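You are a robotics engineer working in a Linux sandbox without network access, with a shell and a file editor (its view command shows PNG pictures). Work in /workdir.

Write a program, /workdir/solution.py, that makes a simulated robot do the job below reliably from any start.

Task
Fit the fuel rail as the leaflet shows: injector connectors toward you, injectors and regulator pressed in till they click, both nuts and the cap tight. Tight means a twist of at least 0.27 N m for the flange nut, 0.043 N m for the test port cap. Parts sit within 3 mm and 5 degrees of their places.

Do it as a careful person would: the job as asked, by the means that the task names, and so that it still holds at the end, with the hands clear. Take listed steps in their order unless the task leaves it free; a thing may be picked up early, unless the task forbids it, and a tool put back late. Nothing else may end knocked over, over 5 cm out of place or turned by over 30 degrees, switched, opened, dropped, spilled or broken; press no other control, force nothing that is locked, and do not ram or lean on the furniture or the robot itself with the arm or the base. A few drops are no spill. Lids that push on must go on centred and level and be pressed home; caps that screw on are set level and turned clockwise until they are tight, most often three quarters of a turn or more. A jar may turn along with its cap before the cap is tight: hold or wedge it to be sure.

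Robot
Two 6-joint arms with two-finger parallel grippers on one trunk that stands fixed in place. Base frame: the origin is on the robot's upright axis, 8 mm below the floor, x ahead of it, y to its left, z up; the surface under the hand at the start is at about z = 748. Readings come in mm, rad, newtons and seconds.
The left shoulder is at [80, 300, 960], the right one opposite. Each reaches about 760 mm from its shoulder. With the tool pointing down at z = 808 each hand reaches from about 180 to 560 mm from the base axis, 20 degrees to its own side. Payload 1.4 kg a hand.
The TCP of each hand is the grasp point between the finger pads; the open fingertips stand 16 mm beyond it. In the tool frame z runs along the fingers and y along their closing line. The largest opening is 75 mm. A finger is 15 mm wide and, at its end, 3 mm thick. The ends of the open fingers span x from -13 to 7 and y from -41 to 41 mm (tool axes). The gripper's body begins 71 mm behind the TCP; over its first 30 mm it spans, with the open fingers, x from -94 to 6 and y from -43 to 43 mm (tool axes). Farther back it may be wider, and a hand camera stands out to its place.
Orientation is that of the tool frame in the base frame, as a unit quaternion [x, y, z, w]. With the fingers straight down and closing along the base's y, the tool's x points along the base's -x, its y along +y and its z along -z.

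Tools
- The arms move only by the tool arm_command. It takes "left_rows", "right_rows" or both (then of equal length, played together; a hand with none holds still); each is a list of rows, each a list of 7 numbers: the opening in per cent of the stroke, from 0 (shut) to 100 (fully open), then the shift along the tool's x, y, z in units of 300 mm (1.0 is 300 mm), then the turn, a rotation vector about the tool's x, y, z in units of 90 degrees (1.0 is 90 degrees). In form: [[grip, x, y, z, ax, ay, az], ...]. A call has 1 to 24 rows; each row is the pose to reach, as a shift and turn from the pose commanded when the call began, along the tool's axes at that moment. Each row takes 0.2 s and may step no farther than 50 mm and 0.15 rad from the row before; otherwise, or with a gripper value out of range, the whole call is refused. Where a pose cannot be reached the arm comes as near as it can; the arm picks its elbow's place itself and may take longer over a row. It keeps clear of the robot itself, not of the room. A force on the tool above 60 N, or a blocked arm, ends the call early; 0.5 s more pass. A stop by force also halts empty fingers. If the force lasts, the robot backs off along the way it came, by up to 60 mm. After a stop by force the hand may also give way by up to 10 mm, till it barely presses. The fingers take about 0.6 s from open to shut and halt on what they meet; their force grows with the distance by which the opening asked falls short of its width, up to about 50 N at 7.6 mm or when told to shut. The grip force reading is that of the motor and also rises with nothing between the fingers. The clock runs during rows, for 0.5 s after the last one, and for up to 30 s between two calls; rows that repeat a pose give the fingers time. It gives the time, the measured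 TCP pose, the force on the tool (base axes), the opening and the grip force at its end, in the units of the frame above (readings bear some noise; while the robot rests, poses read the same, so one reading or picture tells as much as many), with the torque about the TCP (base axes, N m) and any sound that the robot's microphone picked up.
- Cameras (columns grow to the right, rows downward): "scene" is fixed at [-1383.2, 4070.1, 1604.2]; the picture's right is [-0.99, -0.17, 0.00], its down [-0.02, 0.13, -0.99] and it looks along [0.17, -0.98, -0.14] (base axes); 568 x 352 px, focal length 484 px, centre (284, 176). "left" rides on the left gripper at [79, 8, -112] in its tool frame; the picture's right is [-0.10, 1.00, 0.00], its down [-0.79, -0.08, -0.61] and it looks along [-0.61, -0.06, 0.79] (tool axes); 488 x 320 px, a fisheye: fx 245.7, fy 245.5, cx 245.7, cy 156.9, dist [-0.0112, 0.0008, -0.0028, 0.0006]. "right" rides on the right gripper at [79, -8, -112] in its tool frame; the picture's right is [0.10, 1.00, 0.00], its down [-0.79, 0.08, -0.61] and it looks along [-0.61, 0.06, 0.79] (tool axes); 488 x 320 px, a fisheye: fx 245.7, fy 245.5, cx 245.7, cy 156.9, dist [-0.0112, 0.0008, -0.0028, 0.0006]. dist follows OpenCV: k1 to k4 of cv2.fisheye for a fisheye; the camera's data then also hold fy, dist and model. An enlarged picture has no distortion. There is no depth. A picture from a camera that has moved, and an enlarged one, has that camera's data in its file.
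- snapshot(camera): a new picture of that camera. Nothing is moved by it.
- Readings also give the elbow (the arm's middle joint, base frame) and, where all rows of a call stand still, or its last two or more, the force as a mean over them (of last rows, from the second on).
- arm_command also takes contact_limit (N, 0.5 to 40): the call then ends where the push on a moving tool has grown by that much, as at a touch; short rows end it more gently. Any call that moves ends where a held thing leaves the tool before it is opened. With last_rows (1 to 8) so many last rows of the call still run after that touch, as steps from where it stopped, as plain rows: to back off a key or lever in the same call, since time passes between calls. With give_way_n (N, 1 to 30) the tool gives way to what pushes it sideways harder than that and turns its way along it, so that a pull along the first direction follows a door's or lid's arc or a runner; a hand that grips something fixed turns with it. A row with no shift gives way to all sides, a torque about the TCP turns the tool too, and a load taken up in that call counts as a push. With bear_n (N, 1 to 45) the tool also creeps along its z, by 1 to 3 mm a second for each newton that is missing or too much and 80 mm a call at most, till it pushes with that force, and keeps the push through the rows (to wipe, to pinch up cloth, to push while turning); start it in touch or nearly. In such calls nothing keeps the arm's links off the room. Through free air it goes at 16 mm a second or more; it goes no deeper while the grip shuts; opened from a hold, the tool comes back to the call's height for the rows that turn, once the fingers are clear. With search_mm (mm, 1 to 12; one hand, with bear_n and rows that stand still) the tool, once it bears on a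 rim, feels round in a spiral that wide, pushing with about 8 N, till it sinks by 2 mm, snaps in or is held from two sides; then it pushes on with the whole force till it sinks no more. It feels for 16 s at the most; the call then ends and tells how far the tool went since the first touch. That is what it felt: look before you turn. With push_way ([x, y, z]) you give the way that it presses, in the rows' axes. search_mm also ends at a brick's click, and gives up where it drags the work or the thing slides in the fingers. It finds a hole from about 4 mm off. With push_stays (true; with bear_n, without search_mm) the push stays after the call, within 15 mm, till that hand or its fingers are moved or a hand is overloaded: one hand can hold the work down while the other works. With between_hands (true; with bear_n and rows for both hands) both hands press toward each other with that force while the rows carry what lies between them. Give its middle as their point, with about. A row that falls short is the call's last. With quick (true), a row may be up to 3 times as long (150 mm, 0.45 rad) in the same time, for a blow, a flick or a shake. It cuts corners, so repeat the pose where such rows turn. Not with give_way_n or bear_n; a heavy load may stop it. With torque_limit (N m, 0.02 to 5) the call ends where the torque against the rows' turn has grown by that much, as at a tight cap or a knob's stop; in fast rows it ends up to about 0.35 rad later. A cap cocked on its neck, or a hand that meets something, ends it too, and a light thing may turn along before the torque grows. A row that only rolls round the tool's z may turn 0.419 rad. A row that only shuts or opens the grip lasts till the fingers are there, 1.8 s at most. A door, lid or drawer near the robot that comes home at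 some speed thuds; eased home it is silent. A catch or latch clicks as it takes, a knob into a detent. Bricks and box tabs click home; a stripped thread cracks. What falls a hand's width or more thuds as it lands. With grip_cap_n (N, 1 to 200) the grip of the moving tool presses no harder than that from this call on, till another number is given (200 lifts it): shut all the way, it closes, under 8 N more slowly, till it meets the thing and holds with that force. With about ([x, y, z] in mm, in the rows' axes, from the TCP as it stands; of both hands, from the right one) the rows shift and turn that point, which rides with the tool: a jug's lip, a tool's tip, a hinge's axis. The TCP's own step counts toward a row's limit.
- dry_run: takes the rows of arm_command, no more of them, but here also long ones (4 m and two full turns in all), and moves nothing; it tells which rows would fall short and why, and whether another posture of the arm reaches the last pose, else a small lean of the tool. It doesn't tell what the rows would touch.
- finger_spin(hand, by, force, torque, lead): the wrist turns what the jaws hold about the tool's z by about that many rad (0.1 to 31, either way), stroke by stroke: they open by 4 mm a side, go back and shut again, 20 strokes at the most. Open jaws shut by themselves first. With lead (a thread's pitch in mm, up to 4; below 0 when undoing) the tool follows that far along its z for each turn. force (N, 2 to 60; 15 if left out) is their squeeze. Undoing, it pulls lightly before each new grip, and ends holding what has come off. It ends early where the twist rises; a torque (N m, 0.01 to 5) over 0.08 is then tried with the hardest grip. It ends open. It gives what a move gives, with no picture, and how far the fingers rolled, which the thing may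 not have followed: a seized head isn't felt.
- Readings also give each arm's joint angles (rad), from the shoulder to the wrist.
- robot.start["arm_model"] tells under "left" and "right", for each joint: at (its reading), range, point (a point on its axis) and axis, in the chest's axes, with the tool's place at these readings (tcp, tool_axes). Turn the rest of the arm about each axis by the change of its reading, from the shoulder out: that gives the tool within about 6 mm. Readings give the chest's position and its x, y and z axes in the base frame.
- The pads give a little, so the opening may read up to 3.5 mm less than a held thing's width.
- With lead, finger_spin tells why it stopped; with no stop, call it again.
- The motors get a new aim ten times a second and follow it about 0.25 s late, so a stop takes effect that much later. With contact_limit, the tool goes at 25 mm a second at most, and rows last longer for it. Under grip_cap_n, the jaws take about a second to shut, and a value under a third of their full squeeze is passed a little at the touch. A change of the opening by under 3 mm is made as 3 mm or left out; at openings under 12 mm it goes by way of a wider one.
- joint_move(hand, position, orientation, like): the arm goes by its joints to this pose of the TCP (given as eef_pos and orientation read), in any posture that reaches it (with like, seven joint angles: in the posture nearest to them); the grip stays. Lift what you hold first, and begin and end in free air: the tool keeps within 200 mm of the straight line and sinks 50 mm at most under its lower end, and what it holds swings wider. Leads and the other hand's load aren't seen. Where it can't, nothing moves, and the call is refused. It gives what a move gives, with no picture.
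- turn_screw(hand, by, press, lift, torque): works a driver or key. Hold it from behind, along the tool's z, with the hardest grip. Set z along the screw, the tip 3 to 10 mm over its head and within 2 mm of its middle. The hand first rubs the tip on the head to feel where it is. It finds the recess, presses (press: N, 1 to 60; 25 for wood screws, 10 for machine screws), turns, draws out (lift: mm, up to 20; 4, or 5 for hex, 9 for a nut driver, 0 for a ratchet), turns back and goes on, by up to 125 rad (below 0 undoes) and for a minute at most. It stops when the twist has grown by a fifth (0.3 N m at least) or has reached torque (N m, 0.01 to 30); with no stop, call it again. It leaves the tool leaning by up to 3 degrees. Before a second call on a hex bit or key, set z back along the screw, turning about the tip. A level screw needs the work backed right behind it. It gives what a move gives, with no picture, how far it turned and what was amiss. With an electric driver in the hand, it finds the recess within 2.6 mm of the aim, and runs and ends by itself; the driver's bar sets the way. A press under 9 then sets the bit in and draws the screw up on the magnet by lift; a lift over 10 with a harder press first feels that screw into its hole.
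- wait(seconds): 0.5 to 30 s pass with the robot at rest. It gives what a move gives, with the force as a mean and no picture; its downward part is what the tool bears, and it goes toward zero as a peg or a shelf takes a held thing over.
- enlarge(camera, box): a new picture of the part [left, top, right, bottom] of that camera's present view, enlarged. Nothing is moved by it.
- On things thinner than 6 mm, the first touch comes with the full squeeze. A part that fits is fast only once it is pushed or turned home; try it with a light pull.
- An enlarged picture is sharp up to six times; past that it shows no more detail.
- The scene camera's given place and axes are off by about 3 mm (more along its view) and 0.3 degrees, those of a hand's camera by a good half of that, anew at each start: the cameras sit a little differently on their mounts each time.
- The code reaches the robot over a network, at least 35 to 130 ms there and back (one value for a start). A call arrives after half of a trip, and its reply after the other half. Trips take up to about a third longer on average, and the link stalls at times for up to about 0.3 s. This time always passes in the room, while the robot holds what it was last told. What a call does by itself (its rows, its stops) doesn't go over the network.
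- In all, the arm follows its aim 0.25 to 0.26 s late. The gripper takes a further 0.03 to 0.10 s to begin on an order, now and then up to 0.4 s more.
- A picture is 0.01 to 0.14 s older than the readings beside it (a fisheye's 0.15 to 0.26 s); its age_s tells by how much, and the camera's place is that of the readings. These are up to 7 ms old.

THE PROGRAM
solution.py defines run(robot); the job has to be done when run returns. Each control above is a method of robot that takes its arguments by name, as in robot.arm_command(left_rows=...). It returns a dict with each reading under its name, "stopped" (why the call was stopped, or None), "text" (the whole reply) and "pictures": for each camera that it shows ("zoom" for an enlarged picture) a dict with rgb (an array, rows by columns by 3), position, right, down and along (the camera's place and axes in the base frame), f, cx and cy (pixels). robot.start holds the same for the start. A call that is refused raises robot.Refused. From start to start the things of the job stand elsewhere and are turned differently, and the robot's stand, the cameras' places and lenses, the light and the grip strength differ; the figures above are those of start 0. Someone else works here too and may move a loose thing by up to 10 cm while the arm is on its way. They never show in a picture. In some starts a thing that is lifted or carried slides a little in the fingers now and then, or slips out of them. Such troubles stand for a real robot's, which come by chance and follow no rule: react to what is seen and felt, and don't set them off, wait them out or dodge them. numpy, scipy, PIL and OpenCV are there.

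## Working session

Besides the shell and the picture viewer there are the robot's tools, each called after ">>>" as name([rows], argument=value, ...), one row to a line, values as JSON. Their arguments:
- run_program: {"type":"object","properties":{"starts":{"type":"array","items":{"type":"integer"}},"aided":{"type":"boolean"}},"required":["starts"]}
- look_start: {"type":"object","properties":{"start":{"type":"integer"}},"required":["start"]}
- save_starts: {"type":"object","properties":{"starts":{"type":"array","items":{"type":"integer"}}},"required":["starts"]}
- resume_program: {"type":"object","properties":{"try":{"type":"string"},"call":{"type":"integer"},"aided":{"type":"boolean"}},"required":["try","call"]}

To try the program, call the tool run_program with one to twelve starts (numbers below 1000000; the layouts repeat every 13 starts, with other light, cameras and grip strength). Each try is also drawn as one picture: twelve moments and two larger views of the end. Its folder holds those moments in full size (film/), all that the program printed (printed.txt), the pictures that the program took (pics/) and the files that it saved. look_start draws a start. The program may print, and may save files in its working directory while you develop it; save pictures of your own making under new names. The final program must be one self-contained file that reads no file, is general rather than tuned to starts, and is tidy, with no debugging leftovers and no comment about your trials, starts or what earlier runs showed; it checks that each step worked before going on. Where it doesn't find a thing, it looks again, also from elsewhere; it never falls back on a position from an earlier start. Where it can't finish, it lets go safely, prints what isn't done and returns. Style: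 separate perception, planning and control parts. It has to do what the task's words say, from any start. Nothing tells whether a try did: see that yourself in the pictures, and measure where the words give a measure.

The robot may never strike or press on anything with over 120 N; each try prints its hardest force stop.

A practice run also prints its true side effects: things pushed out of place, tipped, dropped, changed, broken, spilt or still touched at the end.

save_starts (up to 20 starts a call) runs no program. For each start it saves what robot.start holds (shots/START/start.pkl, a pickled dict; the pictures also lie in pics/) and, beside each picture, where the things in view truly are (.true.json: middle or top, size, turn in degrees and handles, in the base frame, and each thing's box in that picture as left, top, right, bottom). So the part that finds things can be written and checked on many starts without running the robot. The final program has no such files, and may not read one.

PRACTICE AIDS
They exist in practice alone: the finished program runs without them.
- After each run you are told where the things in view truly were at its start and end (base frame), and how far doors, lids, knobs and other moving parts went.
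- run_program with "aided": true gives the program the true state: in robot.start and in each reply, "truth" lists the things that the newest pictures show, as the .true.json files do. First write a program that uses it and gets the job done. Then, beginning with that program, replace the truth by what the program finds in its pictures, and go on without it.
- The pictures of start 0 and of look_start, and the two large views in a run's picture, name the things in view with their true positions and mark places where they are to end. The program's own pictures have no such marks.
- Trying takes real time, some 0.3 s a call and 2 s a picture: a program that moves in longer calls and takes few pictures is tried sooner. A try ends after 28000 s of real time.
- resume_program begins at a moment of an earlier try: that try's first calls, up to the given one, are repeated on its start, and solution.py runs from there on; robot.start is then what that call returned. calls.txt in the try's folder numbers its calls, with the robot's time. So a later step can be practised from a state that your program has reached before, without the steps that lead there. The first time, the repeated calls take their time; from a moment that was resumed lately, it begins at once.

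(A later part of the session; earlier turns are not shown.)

```bash
cd /workdir && cat src/e_calibration.py src/g_planning.py
```

```text
class ArmModel:
    """Where one arm's fingers and camera truly are for given joint readings.

    Its errors are six joint offsets, a shift of the base and a small step of the tool.
    The readings are about right in position at the posture in which the arm starts.
    """

    PRIOR = np.r_[[1.6 * DEG] * 6, [2.0] * 3, [2.0] * 3, [0.2 * DEG] * 3]
    JOINT_NOISE = np.array([0.05, 0.06, 0.06, 0.07, 0.09, 0.09]) * DEG

    def __init__(self, side, start):
        self.kinematics, self.start = Kinematics(side), start
        self.mount = CAMERA_MOUNTS[side]
        self.set_errors(np.zeros(len(self.PRIOR)))

    def set_errors(self, errors):
        self.errors, self.offsets = errors, errors[:6]
        read, true = (place_of(self.kinematics.forward(self.start + offsets)) for offsets in (0, self.offsets))
        self.shift = errors[6:9] + read - true
        self.flange = nudged(np.eye(4), errors[9:])

    def tool(self, q):
        return shifted(self.kinematics.forward(q + self.offsets), self.shift) @ self.flange

    def camera(self, q):
        return self.tool(q) @ self.mount

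    def solve(self, tool):
        """The joint readings at true tool poses, and their margin to the arm's limits."""
        q, margin = self.kinematics.solve(shifted(tool @ inverse(self.flange), -self.shift))
        q = q - self.offsets
        limits = self.kinematics.LIMITS
        room = np.minimum(q - limits[:, 0], limits[:, 1] - q).min(axis=-1)
        return q, np.minimum(margin, room)

    def doubt(self, q, point):
        """Covariance of the pose of a thing at point, seen from the hand, due to the joints' play."""
        jacobian = self.kinematics.jacobian(q + self.offsets)
        at_tool = jacobian @ np.diag(self.JOINT_NOISE ** 2) @ jacobian.T + spread(0.3, 0.03)
        return spread_at(at_tool, point - place_of(self.tool(q)))


def fit_mount(model, q, views):
    """Corrects where the camera sits on the hand, from (picture, opening) pairs of the fingers."""
    tool, eye = model.tool(q), place_of(model.camera(q))
    doubt = spread_at(spread(3.0, 0.15), place_of(tool) - eye)
    seen, matches = tool, []
    for picture, opening in views:
        picture.hand = None
        fingers = Thing('fingers', finger_edges(opening), seen)
        starts = [fingers] + slide_onto_edges(fingers, picture, 7, keep=2)
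        fit = max((fit_edges(start, [picture], doubt, blurs=(6, 4, 2, 1.5, 1), expected=seen) for start in starts),
                  key=lambda result: result.match)
        seen, doubt = fit.thing.frame, np.linalg.inv(np.linalg.inv(doubt) + 0.2 * fit.information)
        matches.append(fit.match)
    model.mount = inverse(seen) @ model.camera(q)
    return min(matches)


def find_manifold(picture):
    """Searches the whole table for the manifold; None if it isn't in the picture."""
    places, starts = level_grid((380, -350), (700, 220), 7, 740), []
    for scale in (0.88, 0.99):
        for yaw in np.arange(-24, 25, 4) * DEG:
            guess = make('manifold', pose(axes=rot(2, yaw)), scale)
            scores = sweep(guess, [picture], places, 6, tile=200, samples=120)
            starts += [(scores[i], guess.at(shifted(guess.frame, places[i])))
                       for i in summits(places, scores, 25, 2)]
    starts.sort(key=lambda start: -start[0])
    fits = [fit_edges(start, [picture], spread(20, 4), blurs=(4, 3, 2, 1.5, 1, 0.7)) for _, start in starts[:8]]
    best = max(fits, key=lambda fit: fit.match * min(1, fit.count / 400))
    return best if best.match > 0.5 and best.count > 400 else None


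class Calibration:
    """Finds both arms' errors, and the manifold's pose and size, from sightings of the manifold."""

    def __init__(self, models):
        self.models, self.sightings, self.manifold = models, [], None

    def count(self, side):
        return sum(sighting[0] == side for sighting in self.sightings)

    def sight(self, side, q, pictures):
        """Matches the manifold to the pictures of one stance, the widest first."""
        model, count = self.models[side], self.count(side)
        if count == 0:
            found = find_manifold(pictures[0])
            starts, doubt = ([found.thing] if found else []), spread(10, 2)
        else:
            looseness = max(1 / count ** 1.5, 0.1)
            doubt = spread_at(spread(15 * looseness, 2.5 * looseness), self.manifold.place - pictures[0].eye)
            starts = [self.manifold] + slide_onto_edges(self.manifold, pictures[0], 45 * looseness, keep=2)
            rough = [fit_edges(start, pictures[:1], doubt, blurs=(3, 2, 1.5, 1, 0.7), expected=self.manifold.frame)
                     for start in starts]
            starts = [max(rough, key=lambda fit: fit.match).thing]
        for start in starts:
            fit = fit_edges(start, pictures, 4 * doubt, blurs=(2, 1.5, 1, 1))
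            if fit.match > 0.42 and fit.count > 300:
                covariance = 4 * np.linalg.inv(fit.information) + model.doubt(q, fit.thing.place)
                axes = np.kron(np.eye(2), axes_of(pictures[0].camera))
                weight = np.linalg.cholesky(np.linalg.inv(axes.T @ covariance @ axes)).T
                seen = inverse(pictures[0].camera) @ fit.thing.frame
                self.sightings.append((side, q, pose(place_of(seen) / fit.thing.scale, axes_of(seen)), weight))
                self.manifold = self.manifold or fit.thing
                self._adjust()
                return True
        return False

    def _apply(self, unknowns):
        for index, model in enumerate(self.models.values()):
            model.set_errors(unknowns[5 + 15 * index:20 + 15 * index] * model.PRIOR)
        self.manifold = make('manifold', pose(unknowns[:3], rot(2, unknowns[3] * DEG)), unknowns[4] / 100)

    def _misses(self, unknowns):
        self._apply(unknowns)
        misses = [unknowns[5:], [(unknowns[2] - 740) / 15, (unknowns[4] - 94) / 8]]
        for side, model in self.models.items():
            if self.count(side):
                _, q, seen, weight = map(np.array, zip(*[s for s in self.sightings if s[0] == side]))
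                expected = inverse(model.camera(q)) @ self.manifold.frame
                miss = turned(weight, difference(pose(place_of(seen) * self.manifold.scale, axes_of(seen)), expected))
                misses.append((miss / (1 + dot(miss, miss)[:, None] / 40) ** 0.25).ravel())
        return np.concatenate(misses)

    def _adjust(self):
        manifold = self.manifold
        start = np.r_[manifold.place, heading(axis_of(manifold.frame, 0)) / DEG, 100 * manifold.scale,
                      np.concatenate([model.errors / model.PRIOR for model in self.models.values()])]
        self._apply(least_squares(self._misses, start, method='lm', max_nfev=600).x)
# =============================================================================
# Planning
# =============================================================================

JOINT_REACH = np.array([450.0, 450.0, 350.0, 240.0, 170.0, 90.0])    # mm of travel that a rad stands for
JOINT_MARGIN = 0.06


class World:
    """What is known to be on the table."""

    def __init__(self):
        self.things, self.manifold = [], None

    @property
    def table(self):
        return self.manifold.place[2]

    @property
    def scale(self):
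        return self.manifold.scale

    def of_kind(self, *kinds):
        return [thing for thing in self.things if thing.kind in kinds]

    def without(self, *left_out):
        return [self.manifold] + [thing for thing in self.things if not any(thing is other for other in left_out)]

    def clearance(self, balls, things, horizon=25.0):
        """The least gap between each set of balls (..., n, 4) and the table or the things."""
        flat = balls.reshape(-1, 4)
        gaps = flat[:, 2] - self.table
        reach = horizon + flat[:, 3].max(initial=0)
        for thing in things:
            offset = flat[:, :3] - thing.middle
            rows = np.flatnonzero(np.einsum('ij,ij->i', offset, offset) < (length(thing.size) / 2 + reach) ** 2)
            if len(rows):
                gaps[rows] = np.minimum(gaps[rows], thing.distance(flat[rows, :3], reach))
        return np.minimum((gaps - flat[:, 3]).reshape(balls.shape[:-1]).min(axis=-1), horizon)


def placed(frames, balls):
    """Balls given in a frame, for each of some poses of that frame."""
    centres = balls[..., :3] @ transposed(axes_of(frames)) + place_of(frames)[..., None, :]
    return np.concatenate([centres, np.broadcast_to(balls[..., 3:], centres.shape[:-1] + (1,))], axis=-1)


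def arm_balls(model, q, tool_balls):
    """The bulk of the forearm and wrist, and of balls that ride with the tool."""
    joints = model.kinematics.chain(q + model.offsets)[1] + model.shift
    elbow, knuckle, centre = (joints[..., k, None, :] for k in (2, 3, 4))
    links = np.concatenate([elbow + np.linspace(0.4, 1, 4)[:, None] * (knuckle - elbow), centre], axis=-2)
    links = np.concatenate([links, np.full(links.shape[:-1] + (1,), 48.0)], axis=-1)
    return np.concatenate([links, placed(model.tool(q), tool_balls)], axis=-2)


def travel_length(a, b):
    return length((b - a) * JOINT_REACH)


class Router:
    """Finds free ways for one arm with the balls that ride with its tool."""

    def __init__(self, world, model, things, tool_balls):
        self.world, self.model, self.things, self.tool_balls = world, model, things, tool_balls

    def gaps(self, q):
        gaps = self.world.clearance(arm_balls(self.model, q, self.tool_balls), self.things)
        return np.where(place_of(self.model.tool(q))[..., 0] > 190, gaps, -1.0)

    def _free(self, a, b, ends):
        """The wanted gap shrinks toward the ends of the way to the gaps that these have."""
        q = np.linspace(a, b, int(travel_length(a, b) / 9) + 2)
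        wanted = np.min([np.minimum(gap - 1 + 0.12 * travel_length(end, q), 16) for end, gap in ends], axis=0)
        return all((self.gaps(q[rows]) >= wanted[rows]).all() for rows in (slice(None, None, 5), slice(None)))

    def route(self, start, goal):
        """Joint readings to pass from start to goal; None if no way is found."""
        ends = [(q, float(self.gaps(q))) for q in (start, goal)]
        if self._free(start, goal, ends):
            return [goal]
        exits = [self._exits(q, ends) for q in (start, goal)]
        ways = [[a, b] for a in exits[0] for b in exits[1]]
        ways += [[a, self._raised((a + b) / 2, lift), b] for a, b in ways[:12] for lift in (60, 130)]
        ways += [[a, self._hub((a + b) / 2), b] for a in exits[0] for b in exits[1]]
        ways = [way for way in ways if all(q is not None for q in way)]
        ways.sort(key=lambda way: sum(map(travel_length, [start] + way, way + [goal])))
        for way in ways[:250]:
            if all(self._free(a, b, ends) for a, b in zip(way, way[1:])):
                return way + [goal]
        return None

    def _exits(self, q, ends):
        """The posture itself, and postures in freer air to which it has a straight way."""
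        tool = self.model.tool(q)
        inward = unit((self.model.kinematics.base - place_of(tool)) * [1, 1, 0])
        ways = [Z, -axis_of(tool), unit(Z + inward), unit(Z - axis_of(tool)), inward]
        options, margin = self.model.solve(shifted(tool, np.array([d * way for d in (35, 80, 150) for way in ways])))
        return [q] + [option for option in options[margin > 0.03] if self._free(q, option, ends)]

    def _raised(self, q, lift):
        raised, margin = self.model.solve(shifted(self.model.tool(q), lift * Z))
        return raised if margin > 0.03 else None

    @staticmethod
    def _hub(q):
        """A drawn-in, high posture facing the same way."""
        return np.array([q[0], 0.1, -0.15, 1.05, q[4] / 2, q[5]])


def camera_poses(target, distances, aims):
    """Camera poses all round a target that put it at the given angles above the picture's middle."""
    grid = np.meshgrid(np.arange(0, 360, 22.5) * DEG, np.array([25, 38, 50, 62, 74, 86]) * DEG, distances,
                       np.arange(0, 360, 22.5) * DEG, aims, indexing='ij')
    azimuth, elevation, distance, roll, aim = (values.ravel() for values in grid)
    axes = rot(2, azimuth) @ rot(1, np.pi / 2 + elevation) @ rot(2, roll)
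    return pose(target - distance[:, None] * axes[..., 2], axes @ rot(0, -aim))


def plan_view(router, start, points, distances, earlier=(), steepness=0.0):
    """Joint readings from which the camera sees most of the points, unlike the earlier camera poses.

    Returns them with their merit, or None.
    """
    model, target = router.model, points.mean(axis=0)
    cameras = camera_poses(target, distances, (0.2, 0.36))
    q, margin = model.solve(cameras @ inverse(model.mount))
    rows = np.flatnonzero((margin > 2 * JOINT_MARGIN) & (np.abs(q[:, 0]) < 1.3))
    if not len(rows):
        return None
    cameras, q = cameras[rows], q[rows]
    eyes, members = np.unique(np.round(place_of(cameras)), axis=0, return_inverse=True)
    seen = np.ones((len(eyes), len(points)), bool)
    for eye, row in zip(eyes, seen):
        for thing in router.things:
            if length(np.cross(thing.middle - eye, unit(target - eye))) < length(thing.size) / 2 + 60:
                row &= thing.first_hit(eye, unit(points - eye)) > length(points - eye) - 1
    local = (points - place_of(cameras)[:, None]) @ axes_of(cameras)
    sideways, upward = np.arctan2(local[..., 0], local[..., 2]), -np.arctan2(local[..., 1], local[..., 2])
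    framed = (np.abs(sideways) < 0.85) & (upward < 0.6) & ((upward > 0.05) | (np.abs(sideways) < 0.2) & (upward > -0.2))
    shown = (seen[members.ravel()] & framed).mean(axis=1)
    sight = unit(target - place_of(cameras))
    merit = 2 * shown - travel_length(start, q) / 2500 - length(target - place_of(cameras)) / 900
    merit = merit - steepness * sight[:, 2]
    if len(earlier):
        earlier = np.array(earlier)
        parallax = angle_between(sight[:, None], target - place_of(earlier)).min(axis=1)
        twist = angle_between(axis_of(cameras, 0)[:, None], axis_of(earlier, 0)).min(axis=1)
        merit = merit + 1.5 * np.minimum(parallax, 0.7) + 0.3 * np.minimum(twist, 0.7)
    order = np.argsort(-merit)
    order = order[shown[order] > 0.25]
    for chunk in np.array_split(order, len(order) // 60 + 1):
        free = chunk[router.gaps(q[chunk]) > 18] if len(chunk) else chunk
        if len(free):
            return q[free[0]], merit[free[0]]
    return None
```

```bash
cd /workdir && cat dev/vt.py dev/sv.py dev/arm2.py dev/exp2.py dev/fitp.py dev/fitp3.py; sed -n 1,80p solution.py
```

```text
import pickle,glob,sys,os,time
for f in sorted(glob.glob('/workdir/src/[a-d]_*.py')): exec(compile(open(f).read(),f,'exec'))
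np.set_printoptions(precision=2,suppress=True,linewidth=170)
def loadlog(n): return pickle.load(open(glob.glob(f'/workdir/runs/{n}*/log.pkl')[0],'rb'))
def sheet(ims,cols,sc=1,labels=None,name='a',flip=False):
    out=[]
    for k,im in enumerate(ims):
        im=im[...,::-1] if im.ndim==3 else np.dstack([im]*3)
        if flip: im=im[::-1,::-1]
        im=cv2.resize(np.ascontiguousarray(im),None,fx=sc,fy=sc,interpolation=cv2.INTER_AREA if sc<1 else cv2.INTER_CUBIC)
        if labels is not None: cv2.putText(im,str(labels[k]),(3,14),0,.5,(0,255,255),1)
        out.append(im)
    H=max(i.shape[0] for i in out); W=max(i.shape[1] for i in out); rows=-(-len(out)//cols); M=np.zeros((rows*H,cols*W,3),np.uint8)
    for k,i in enumerate(out): M[k//cols*H:k//cols*H+i.shape[0],k%cols*W:k%cols*W+i.shape[1]]=i
    cv2.imwrite(f'/workdir/pics/{name}.png',M)
def readcam(d): return pose(d['position'],Rotation.from_matrix(np.stack([d['right'],d['down'],d['along']],1)).as_matrix())
def readtool(st,side): return pose(st[side+'_eef_pos'],Rotation.from_quat(st[side+'_orientation']).as_matrix())
def overlay(pic,things,others=(),sc=1.5,pitch=5,handmask=False):
    im=cv2.resize(pic.rgb,None,fx=sc,fy=sc,interpolation=cv2.INTER_CUBIC)
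    for t in things:
        tr=EdgeTrace(pic,t,[o for o in (*things,*others) if o is not t],pitch)
        for u,v in tr.pixels: cv2.circle(im,(int(((u+.5)*sc-.5)*16),int(((v+.5)*sc-.5)*16)),12,(255,0,0),-1,cv2.LINE_AA,4)
    if handmask:
        g=np.stack(np.meshgrid(np.arange(im.shape[1]),np.arange(im.shape[0])),-1).reshape(-1,2)
        m=np.isfinite(pic.hand.first_hit(pic.eye,pic.rays((g+.5)/sc-.5))).reshape(im.shape[:2]).astype(np.uint8)
        im[m!=cv2.erode(m,np.ones((2,2)))]=(0,255,0)
    return im
exec(open('/workdir/dev/vt.py').read())
ims=[]
def pics_of(n):
    L=pickle.load(open(glob.glob(f'/workdir/runs/00[78]_start{n}/log.pkl')[0],'rb')); out=[]
    for e in L:
        for k,d in e['pictures'].items():
            if k=='scene': continue
            side=k if k!='zoom' else e['tag']; c=readcam(d); p=Picture(d,c,Thing('hand',hand_shape(75),c@inverse(CAMERA_MOUNTS[side]))); p.side=side; out.append(p)
    return out
if __name__=='__main__':
  for n in (0,1,9):
    P=[p for p in pics_of(n) if p.bend is not None]
    for p in P: ims.append(np.where(p.unhidden[...,None]>0,p.rgb,p.rgb//2+np.array([0,0,100],np.uint8)))
  sheet(ims,5,sc=.7,flip=True)

import pickle
LOG=[]
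_p=print
def print(*a,**k):
    with open('dbg.txt','a') as f: _p(*a,**k,file=f)
np.set_printoptions(precision=2,suppress=True,linewidth=170)
DOWN=np.array([[-1.,0,0],[0,1,0],[0,0,-1]]); U=np.array([1,1,1,57.3,57.3,57.3])
class Arm:
    def __init__(s,robot,side):
        s.r=robot; s.side=side; s.last=robot.start; s.k=Kinematics(side); s.cmd=s.meas(); s.g=100
    def meas(s): return pose(s.last[s.side+'_eef_pos'],Rotation.from_quat(s.last[s.side+'_orientation']).as_matrix())
    def q(s):
        qj=np.array(s.last[s.side+'_joint angles']); sg=s.k.sign
        return np.array([-sg*qj[0],qj[1],qj[3]-np.pi/2,qj[4],sg*(qj[5]-np.pi/2),-sg*qj[6]])
    def force(s): return np.array(s.last.get(s.side+'_mean force',s.last[s.side+'_force']))
    def send(s,P,g=None,tag=None,**kw):
        g=s.g if g is None else g
        rel=inverse(s.cmd)@np.array(P)
        rows=[[float(x) for x in (g,*place_of(r)/300,*rotation_vector(axes_of(r))/(np.pi/2))] for r in rel]
        s.last=s.r.arm_command(**{s.side+'_rows':rows},**kw); s.cmd,s.g=P[-1],g
        LOG.append(dict(kind='move',side=s.side,cmd=s.cmd,tag=tag,**{k:v for k,v in s.last.items() if k not in('pictures',)}))
        if s.last['stopped'] or 'out of reach' in s.last['text']:
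            print('STOPPED',s.last['stopped'],s.last['text'].split('\n')[0]); s.cmd=s.meas()
    def move(s,T,g=None,hold=2,step=40,**kw):
        a,_=s.k.solve(s.cmd); b,m=s.k.solve(T)
        if m<0: print('unreachable',place_of(T)); return False
        n=1
        while True:
            P=s.k.forward(a+(b-a)*np.linspace(0,1,n+1)[:,None]); d=difference(P[1:],P[:-1])
            if length(d[:,:3]).max()<step and length(d[:,3:]).max()<.13: break
            n+=1
        P=list(P[1:])+[P[-1]]*hold
        for i in range(0,len(P),24): s.send(P[i:i+24],g,**kw)
        return True
    def extra(s): return ' / '.join(l for l in s.last['text'].split('\n') if not re.match(r'(t:|left|right|chest)',l))
CAM={'left':pose([79.7,6.2,-112.7],[[-0.0962,-0.7878,-0.6083],[0.9954,-0.0759,-0.0591],[0.0004,-0.6112,0.7915]]),'right':pose([79.3,-6.3,-113.7],[[0.0982,-0.7868,-0.6094],[0.9952,0.0779,0.0597],[0.0005,-0.6123,0.7906]])}
for c in CAM.values(): c[:3,:3]=Rotation.from_matrix(c[:3,:3]).as_matrix()
OFF={'left':np.array([-1.6,.4,-.4,-.1,.75,2.83])*DEG,'right':np.array([-1.1,.3,0,2.9,-.86,1.74])*DEG}
def truecam(A,T): return A.k.forward(A.k.solve(T)[0]+OFF[A.side])@CAM[A.side]
def look(A,P,az,el,dist):
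    best=None
    for off in (-.3,-.15,-.42):
      for roll in (0,20,-20,40,-40,60,-60,90,-90,120,-120):
        a,e,r=np.radians([az,el,roll]); d=np.array([np.cos(e)*np.cos(a),np.cos(e)*np.sin(a),-np.sin(e)]); right=np.array([-np.sin(a),np.cos(a),0])
        T=pose(P-d*dist,np.stack([right,np.cross(d,right),d],1)@rot(2,r)@rot(0,off))@inverse(CAM[A.side])
        q,m=A.k.solve(T)
        pts=carry(T,[[x,y,z] for x,z in((6,16),(-95,-55),(10,-55),(90,-110),(-44,-160)) for y in(-62,62)])
        low=np.where((pts[:,0]>440)&(np.abs(pts[:,1]+60)<230),925,np.where(pts[:,1]<-430,915,825))
        if m>.08 and (pts[:,2]>low).all() and pts[:,0].max()<730: return A.k.forward(q-OFF[A.side])
def shot(A,P,size,**tags):
    c=truecam(A,A.meas()); l=(P-place_of(c))@axes_of(c); r=np.hypot(*l[:2]); th=np.arctan2(r,l[2]); u,v=np.array([245.7,156.9])+245.6*th*l[:2]/r
    h=np.clip(size/2/length(l)*245,33,150); u=np.clip(u,h,488-h); v=np.clip(v,h,320-h)
    r=A.r.enlarge(camera=A.side,box=[int(x) for x in(u-h,v-h,u+h,v+h)])
    LOG.append(dict(kind='pic',side=A.side,pic=r['pictures']['zoom'],truth=r.get('truth'),state={k:v for k,v in A.last.items() if k not in('pictures','truth')},**tags))
def run(robot):
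    AR={s:Arm(robot,s) for s in('left','right')}
    jobs=[('left',[('seal',[448,273,783],45),('seal',[384,270,783],45),('iblock',[482,236,770],330)]),('left',[('inj',[504,381,759],105)]),('left',[('inj',[665,383,759],105),('inj',[682,211,759],105)]),
      ('left',[('railL',[400,90,780],130),('tabL',[425,42,785],110)]),('right',[('railR',[418,-195,780],130),('tabR',[440,-138,785],110),('rail',[411,-49,773],420)]),
      ('right',[('spacer',[414,-302,783],50),('nut',[417,-371,774],40),('nut',[481,-368,774],40),('cap',[550,-365,778],40),('pblock',[511,-332,765],330)]),('right',[('reg',[384,-466,768],85),('driver',[555,-490,810],200)])]
    for side,items in jobs:
        A=AR[side]; P=np.array(items[0][1],float); n=0
        for az,el in((0,85),(0,55),(0,30),(50,45),(-50,45),(85,30),(-85,30),(90,60),(-90,60),(140,65),(-140,65),(30,18),(-30,18)):
            for dist in(210,250,300,360):
                T=look(A,P,az,el,dist)
                if T is not None: break
            if T is None: continue
            mid=A.k.forward((A.k.solve(T)[0]+A.k.solve(A.cmd)[0])/2); mid[2,3]=max(mid[2,3],min(mid[2,3]+60,990))
            A.move(mid,hold=0); A.move(T); n+=1
            for name,p,size in items: shot(A,np.array(p,float),size,name=name,at=p,stance=(side,items[0][0],az,el))
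        print(items[0][0],n); A.move(pose([380,330*A.k.sign,980],DOWN))
    pickle.dump(LOG,open('log.pkl','wb'))
exec(open('/workdir/dev/vt.py').read()); exec(open('/workdir/dev/models0.py').read()); exec(open('/workdir/dev/models2.py').read()); exec(open('/workdir/dev/dimfit.py').read())
P=[e for e in loadlog('013') if e['kind']=='pic']; hs=hand_shape(75); U=np.array([1,1,1,57.3,57.3,57.3])
CAM={'left':pose([79.85+2.83,6.3+.43,-112.6-2.62],[[-0.0962,-0.7878,-0.6083],[0.9954,-0.0759,-0.0591],[0.0004,-0.6112,0.7915]]),'right':pose([79.25-2.17,-6.4-3,-113.6+2.2],[[0.0982,-0.7868,-0.6094],[0.9952,0.0779,0.0597],[0.0005,-0.6123,0.7906]])}
for c in CAM.values(): c[:3,:3]=Rotation.from_matrix(c[:3,:3]).as_matrix()
OFF={'left':np.array([-1.6,.4,-.4,-.1,.75,2.83])*DEG,'right':np.array([-1.1,.3,0,2.9,-.86,1.74])*DEG}
if os.path.exists('/workdir/dev/off0.pkl'): OFF=pickle.load(open('/workdir/dev/off0.pkl','rb'))
X0=pickle.load(open('/workdir/dev/x0.pkl','rb'))
def mk(e):
    i=0 if e['side']=='left' else 1
    kin=Kinematics(e['side']); q=kin.solve(readtool(e['state'],e['side']))[0]; T=shifted(kin.forward(q+X0[6*i:6*i+6]*DEG),X0[28+6*i:31+6*i])
    c=T@nudged(CAM[e['side']],X0[16+6*i:22+6*i]/U)
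    p=Picture(e['pic'],c,Thing('hand',hs,c@inverse(CAM[e['side']]))); p.q=q; p.side=e['side']; return p
def lock(names,shape,frame_of,doubt,span=14,minm=.6,yaws=(0,)):
    G={}
    for e in P:
        if e['name'] in names: G.setdefault((e['stance'],tuple(place_of(frame_of(e)))),[]).append(e)
    ST=[]
    for key,E in G.items():
        pics=[mk(e) for e in E]; fr=frame_of(E[0]); t=Thing('p',shape,fr)
        c=[fit_edges(u,pics,doubt,blurs=(8,5,3,2)) for y in yaws for u in (slide_onto_edges(t.at(fr@pose(axes=rot(2,y*DEG))),pics[0],span,keep=2) if span else [t.at(fr@pose(axes=rot(2,y*DEG)))])]; b=max(c,key=lambda f:f.match)
        if b.count>40 and b.match>minm: ST.append(dict(pics=pics,thing=b.thing,doubt=doubt,truth=t.frame,expected=b.thing.frame))
    print(names,len(ST),'of',len(G)); return ST
exec(open('/workdir/dev/vt.py').read())
from scipy.optimize import least_squares
U=np.array([1,1,1,57.3,57.3,57.3])
obs,mo=pickle.load(open('/workdir/dev/obs0.pkl','rb'))
CAM={'left':pose([79.85+2.83,6.3+.43,-112.6-2.62],[[-0.0962,-0.7878,-0.6083],[0.9954,-0.0759,-0.0591],[0.0004,-0.6112,0.7915]]),'right':pose([79.25-2.17,-6.4-3,-113.6+2.2],[[0.0982,-0.7868,-0.6094],[0.9952,0.0779,0.0597],[0.0005,-0.6123,0.7906]])}
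for c in CAM.values(): c[:3,:3]=Rotation.from_matrix(c[:3,:3]).as_matrix()
K={s:Kinematics(s) for s in CAM}
def run(mode):
    def res(x,raw=False):
        off={'left':x[:6]*DEG,'right':x[6:12]*DEG}; M=pose(x[12:15],rot(2,x[15]*DEG)); a=[];b=[]
        mt={'left':x[16:22]/U,'right':x[22:28]/U}; bs={'left':x[28:34]/U,'right':x[34:40]/U}
        def cam(s,q):
            T=K[s].forward(q+off[s]); B=pose(K[s].base); T=nudged(B,bs[s])@inverse(B)@T
            return T@nudged(CAM[s],mt[s])
        for s,q,ray,X0,n in obs:
            l=carry(inverse(cam(s,q)),X0); a.append((l-ray*dot(l,ray))[:2])
        for s,q,CM in mo: b.append(difference(cam(s,q)@CM,M)*U)
        pm=np.tile(mode[0],2); pb=np.tile(mode[1],2)
        return (np.array(a),np.array(b)) if raw else np.r_[np.ravel(a)/.8,np.ravel(np.array(b)/[.8,.8,.8,.15,.15,.15]),x[16:28]/pm,x[28:40]/pb,x[:12]/2]
    x=np.r_[np.zeros(12),520,-55,748,1.5,np.zeros(24)]
    for loss in ('soft_l1','cauchy'): x=least_squares(res,x,loss=loss,f_scale=2,max_nfev=25).x
    a,b=res(x,True); print(mode); print(x[:12],x[12:16]); print(' mount',x[16:28]); print(' base',x[28:]); print(' res',1.48*np.median(np.abs(a),0),1.48*np.median(np.abs(b),0))
    return x,a,b
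t=[.01]*6
x,a,b=run((t,t)); print(np.c_[a].T)
x,a,b=run(([2,2,2,.3,.3,.3],t)); pickle.dump(x,open('/workdir/dev/x0.pkl','wb'))
x,a,b=run(([2,2,2,.3,.3,.3],[5,5,5,1,1,1]))
"""Fits a fuel rail to its manifold with two arms and their hand cameras.

The file has five parts: geometry, shapes of the things, perception, planning
and control, and the job itself.  Lengths are in mm, angles in rad unless named
otherwise, and a pose is a 4 x 4 matrix.
"""
import re

import cv2
import numpy as np
from scipy.spatial import ConvexHull
from scipy.spatial.transform import Rotation

# =============================================================================
# Geometry
# =============================================================================

X, Y, Z = np.eye(3)
DEG = np.pi / 180


def unit(v):
    v = np.asarray(v, float)
    return v / np.maximum(np.linalg.norm(v, axis=-1, keepdims=True), 1e-12)


def length(v):
    return np.linalg.norm(v, axis=-1)


def dot(a, b):
    return np.sum(a * b, axis=-1)


def wrap(angle):
    return (angle + np.pi) % (2 * np.pi) - np.pi


def angle_between(a, b):
    return np.arccos(np.clip(dot(unit(a), unit(b)), -1, 1))


def heading(v):
    return np.arctan2(v[..., 1], v[..., 0])


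def rot(axis, angle):
    """Rotation matrices about the x (0), y (1) or z (2) axis."""
    angle = np.asarray(angle, float)
    matrix = np.zeros(angle.shape + (3, 3))
    i, j = (axis + 1) % 3, (axis + 2) % 3
    matrix[..., axis, axis] = 1
    matrix[..., i, i] = matrix[..., j, j] = np.cos(angle)
    matrix[..., j, i] = np.sin(angle)
    matrix[..., i, j] = -np.sin(angle)
    return matrix


def rotation(vector):
    return Rotation.from_rotvec(vector).as_matrix()


def rotation_vector(matrix):
    return Rotation.from_matrix(matrix).as_rotvec()


def swing(a, b):
    """The shortest rotation that takes direction a to direction b."""
    axis = np.cross(a, b)
    if length(axis) < 1e-9:
        axis = square_to(a)
    return rotation(unit(axis) * angle_between(a, b))


def square_to(v):
    return unit(np.cross(v, X if abs(unit(v)[0]) < 0.8 else Y))


def transposed(matrix):
    return np.swapaxes(matrix, -1, -2)
```

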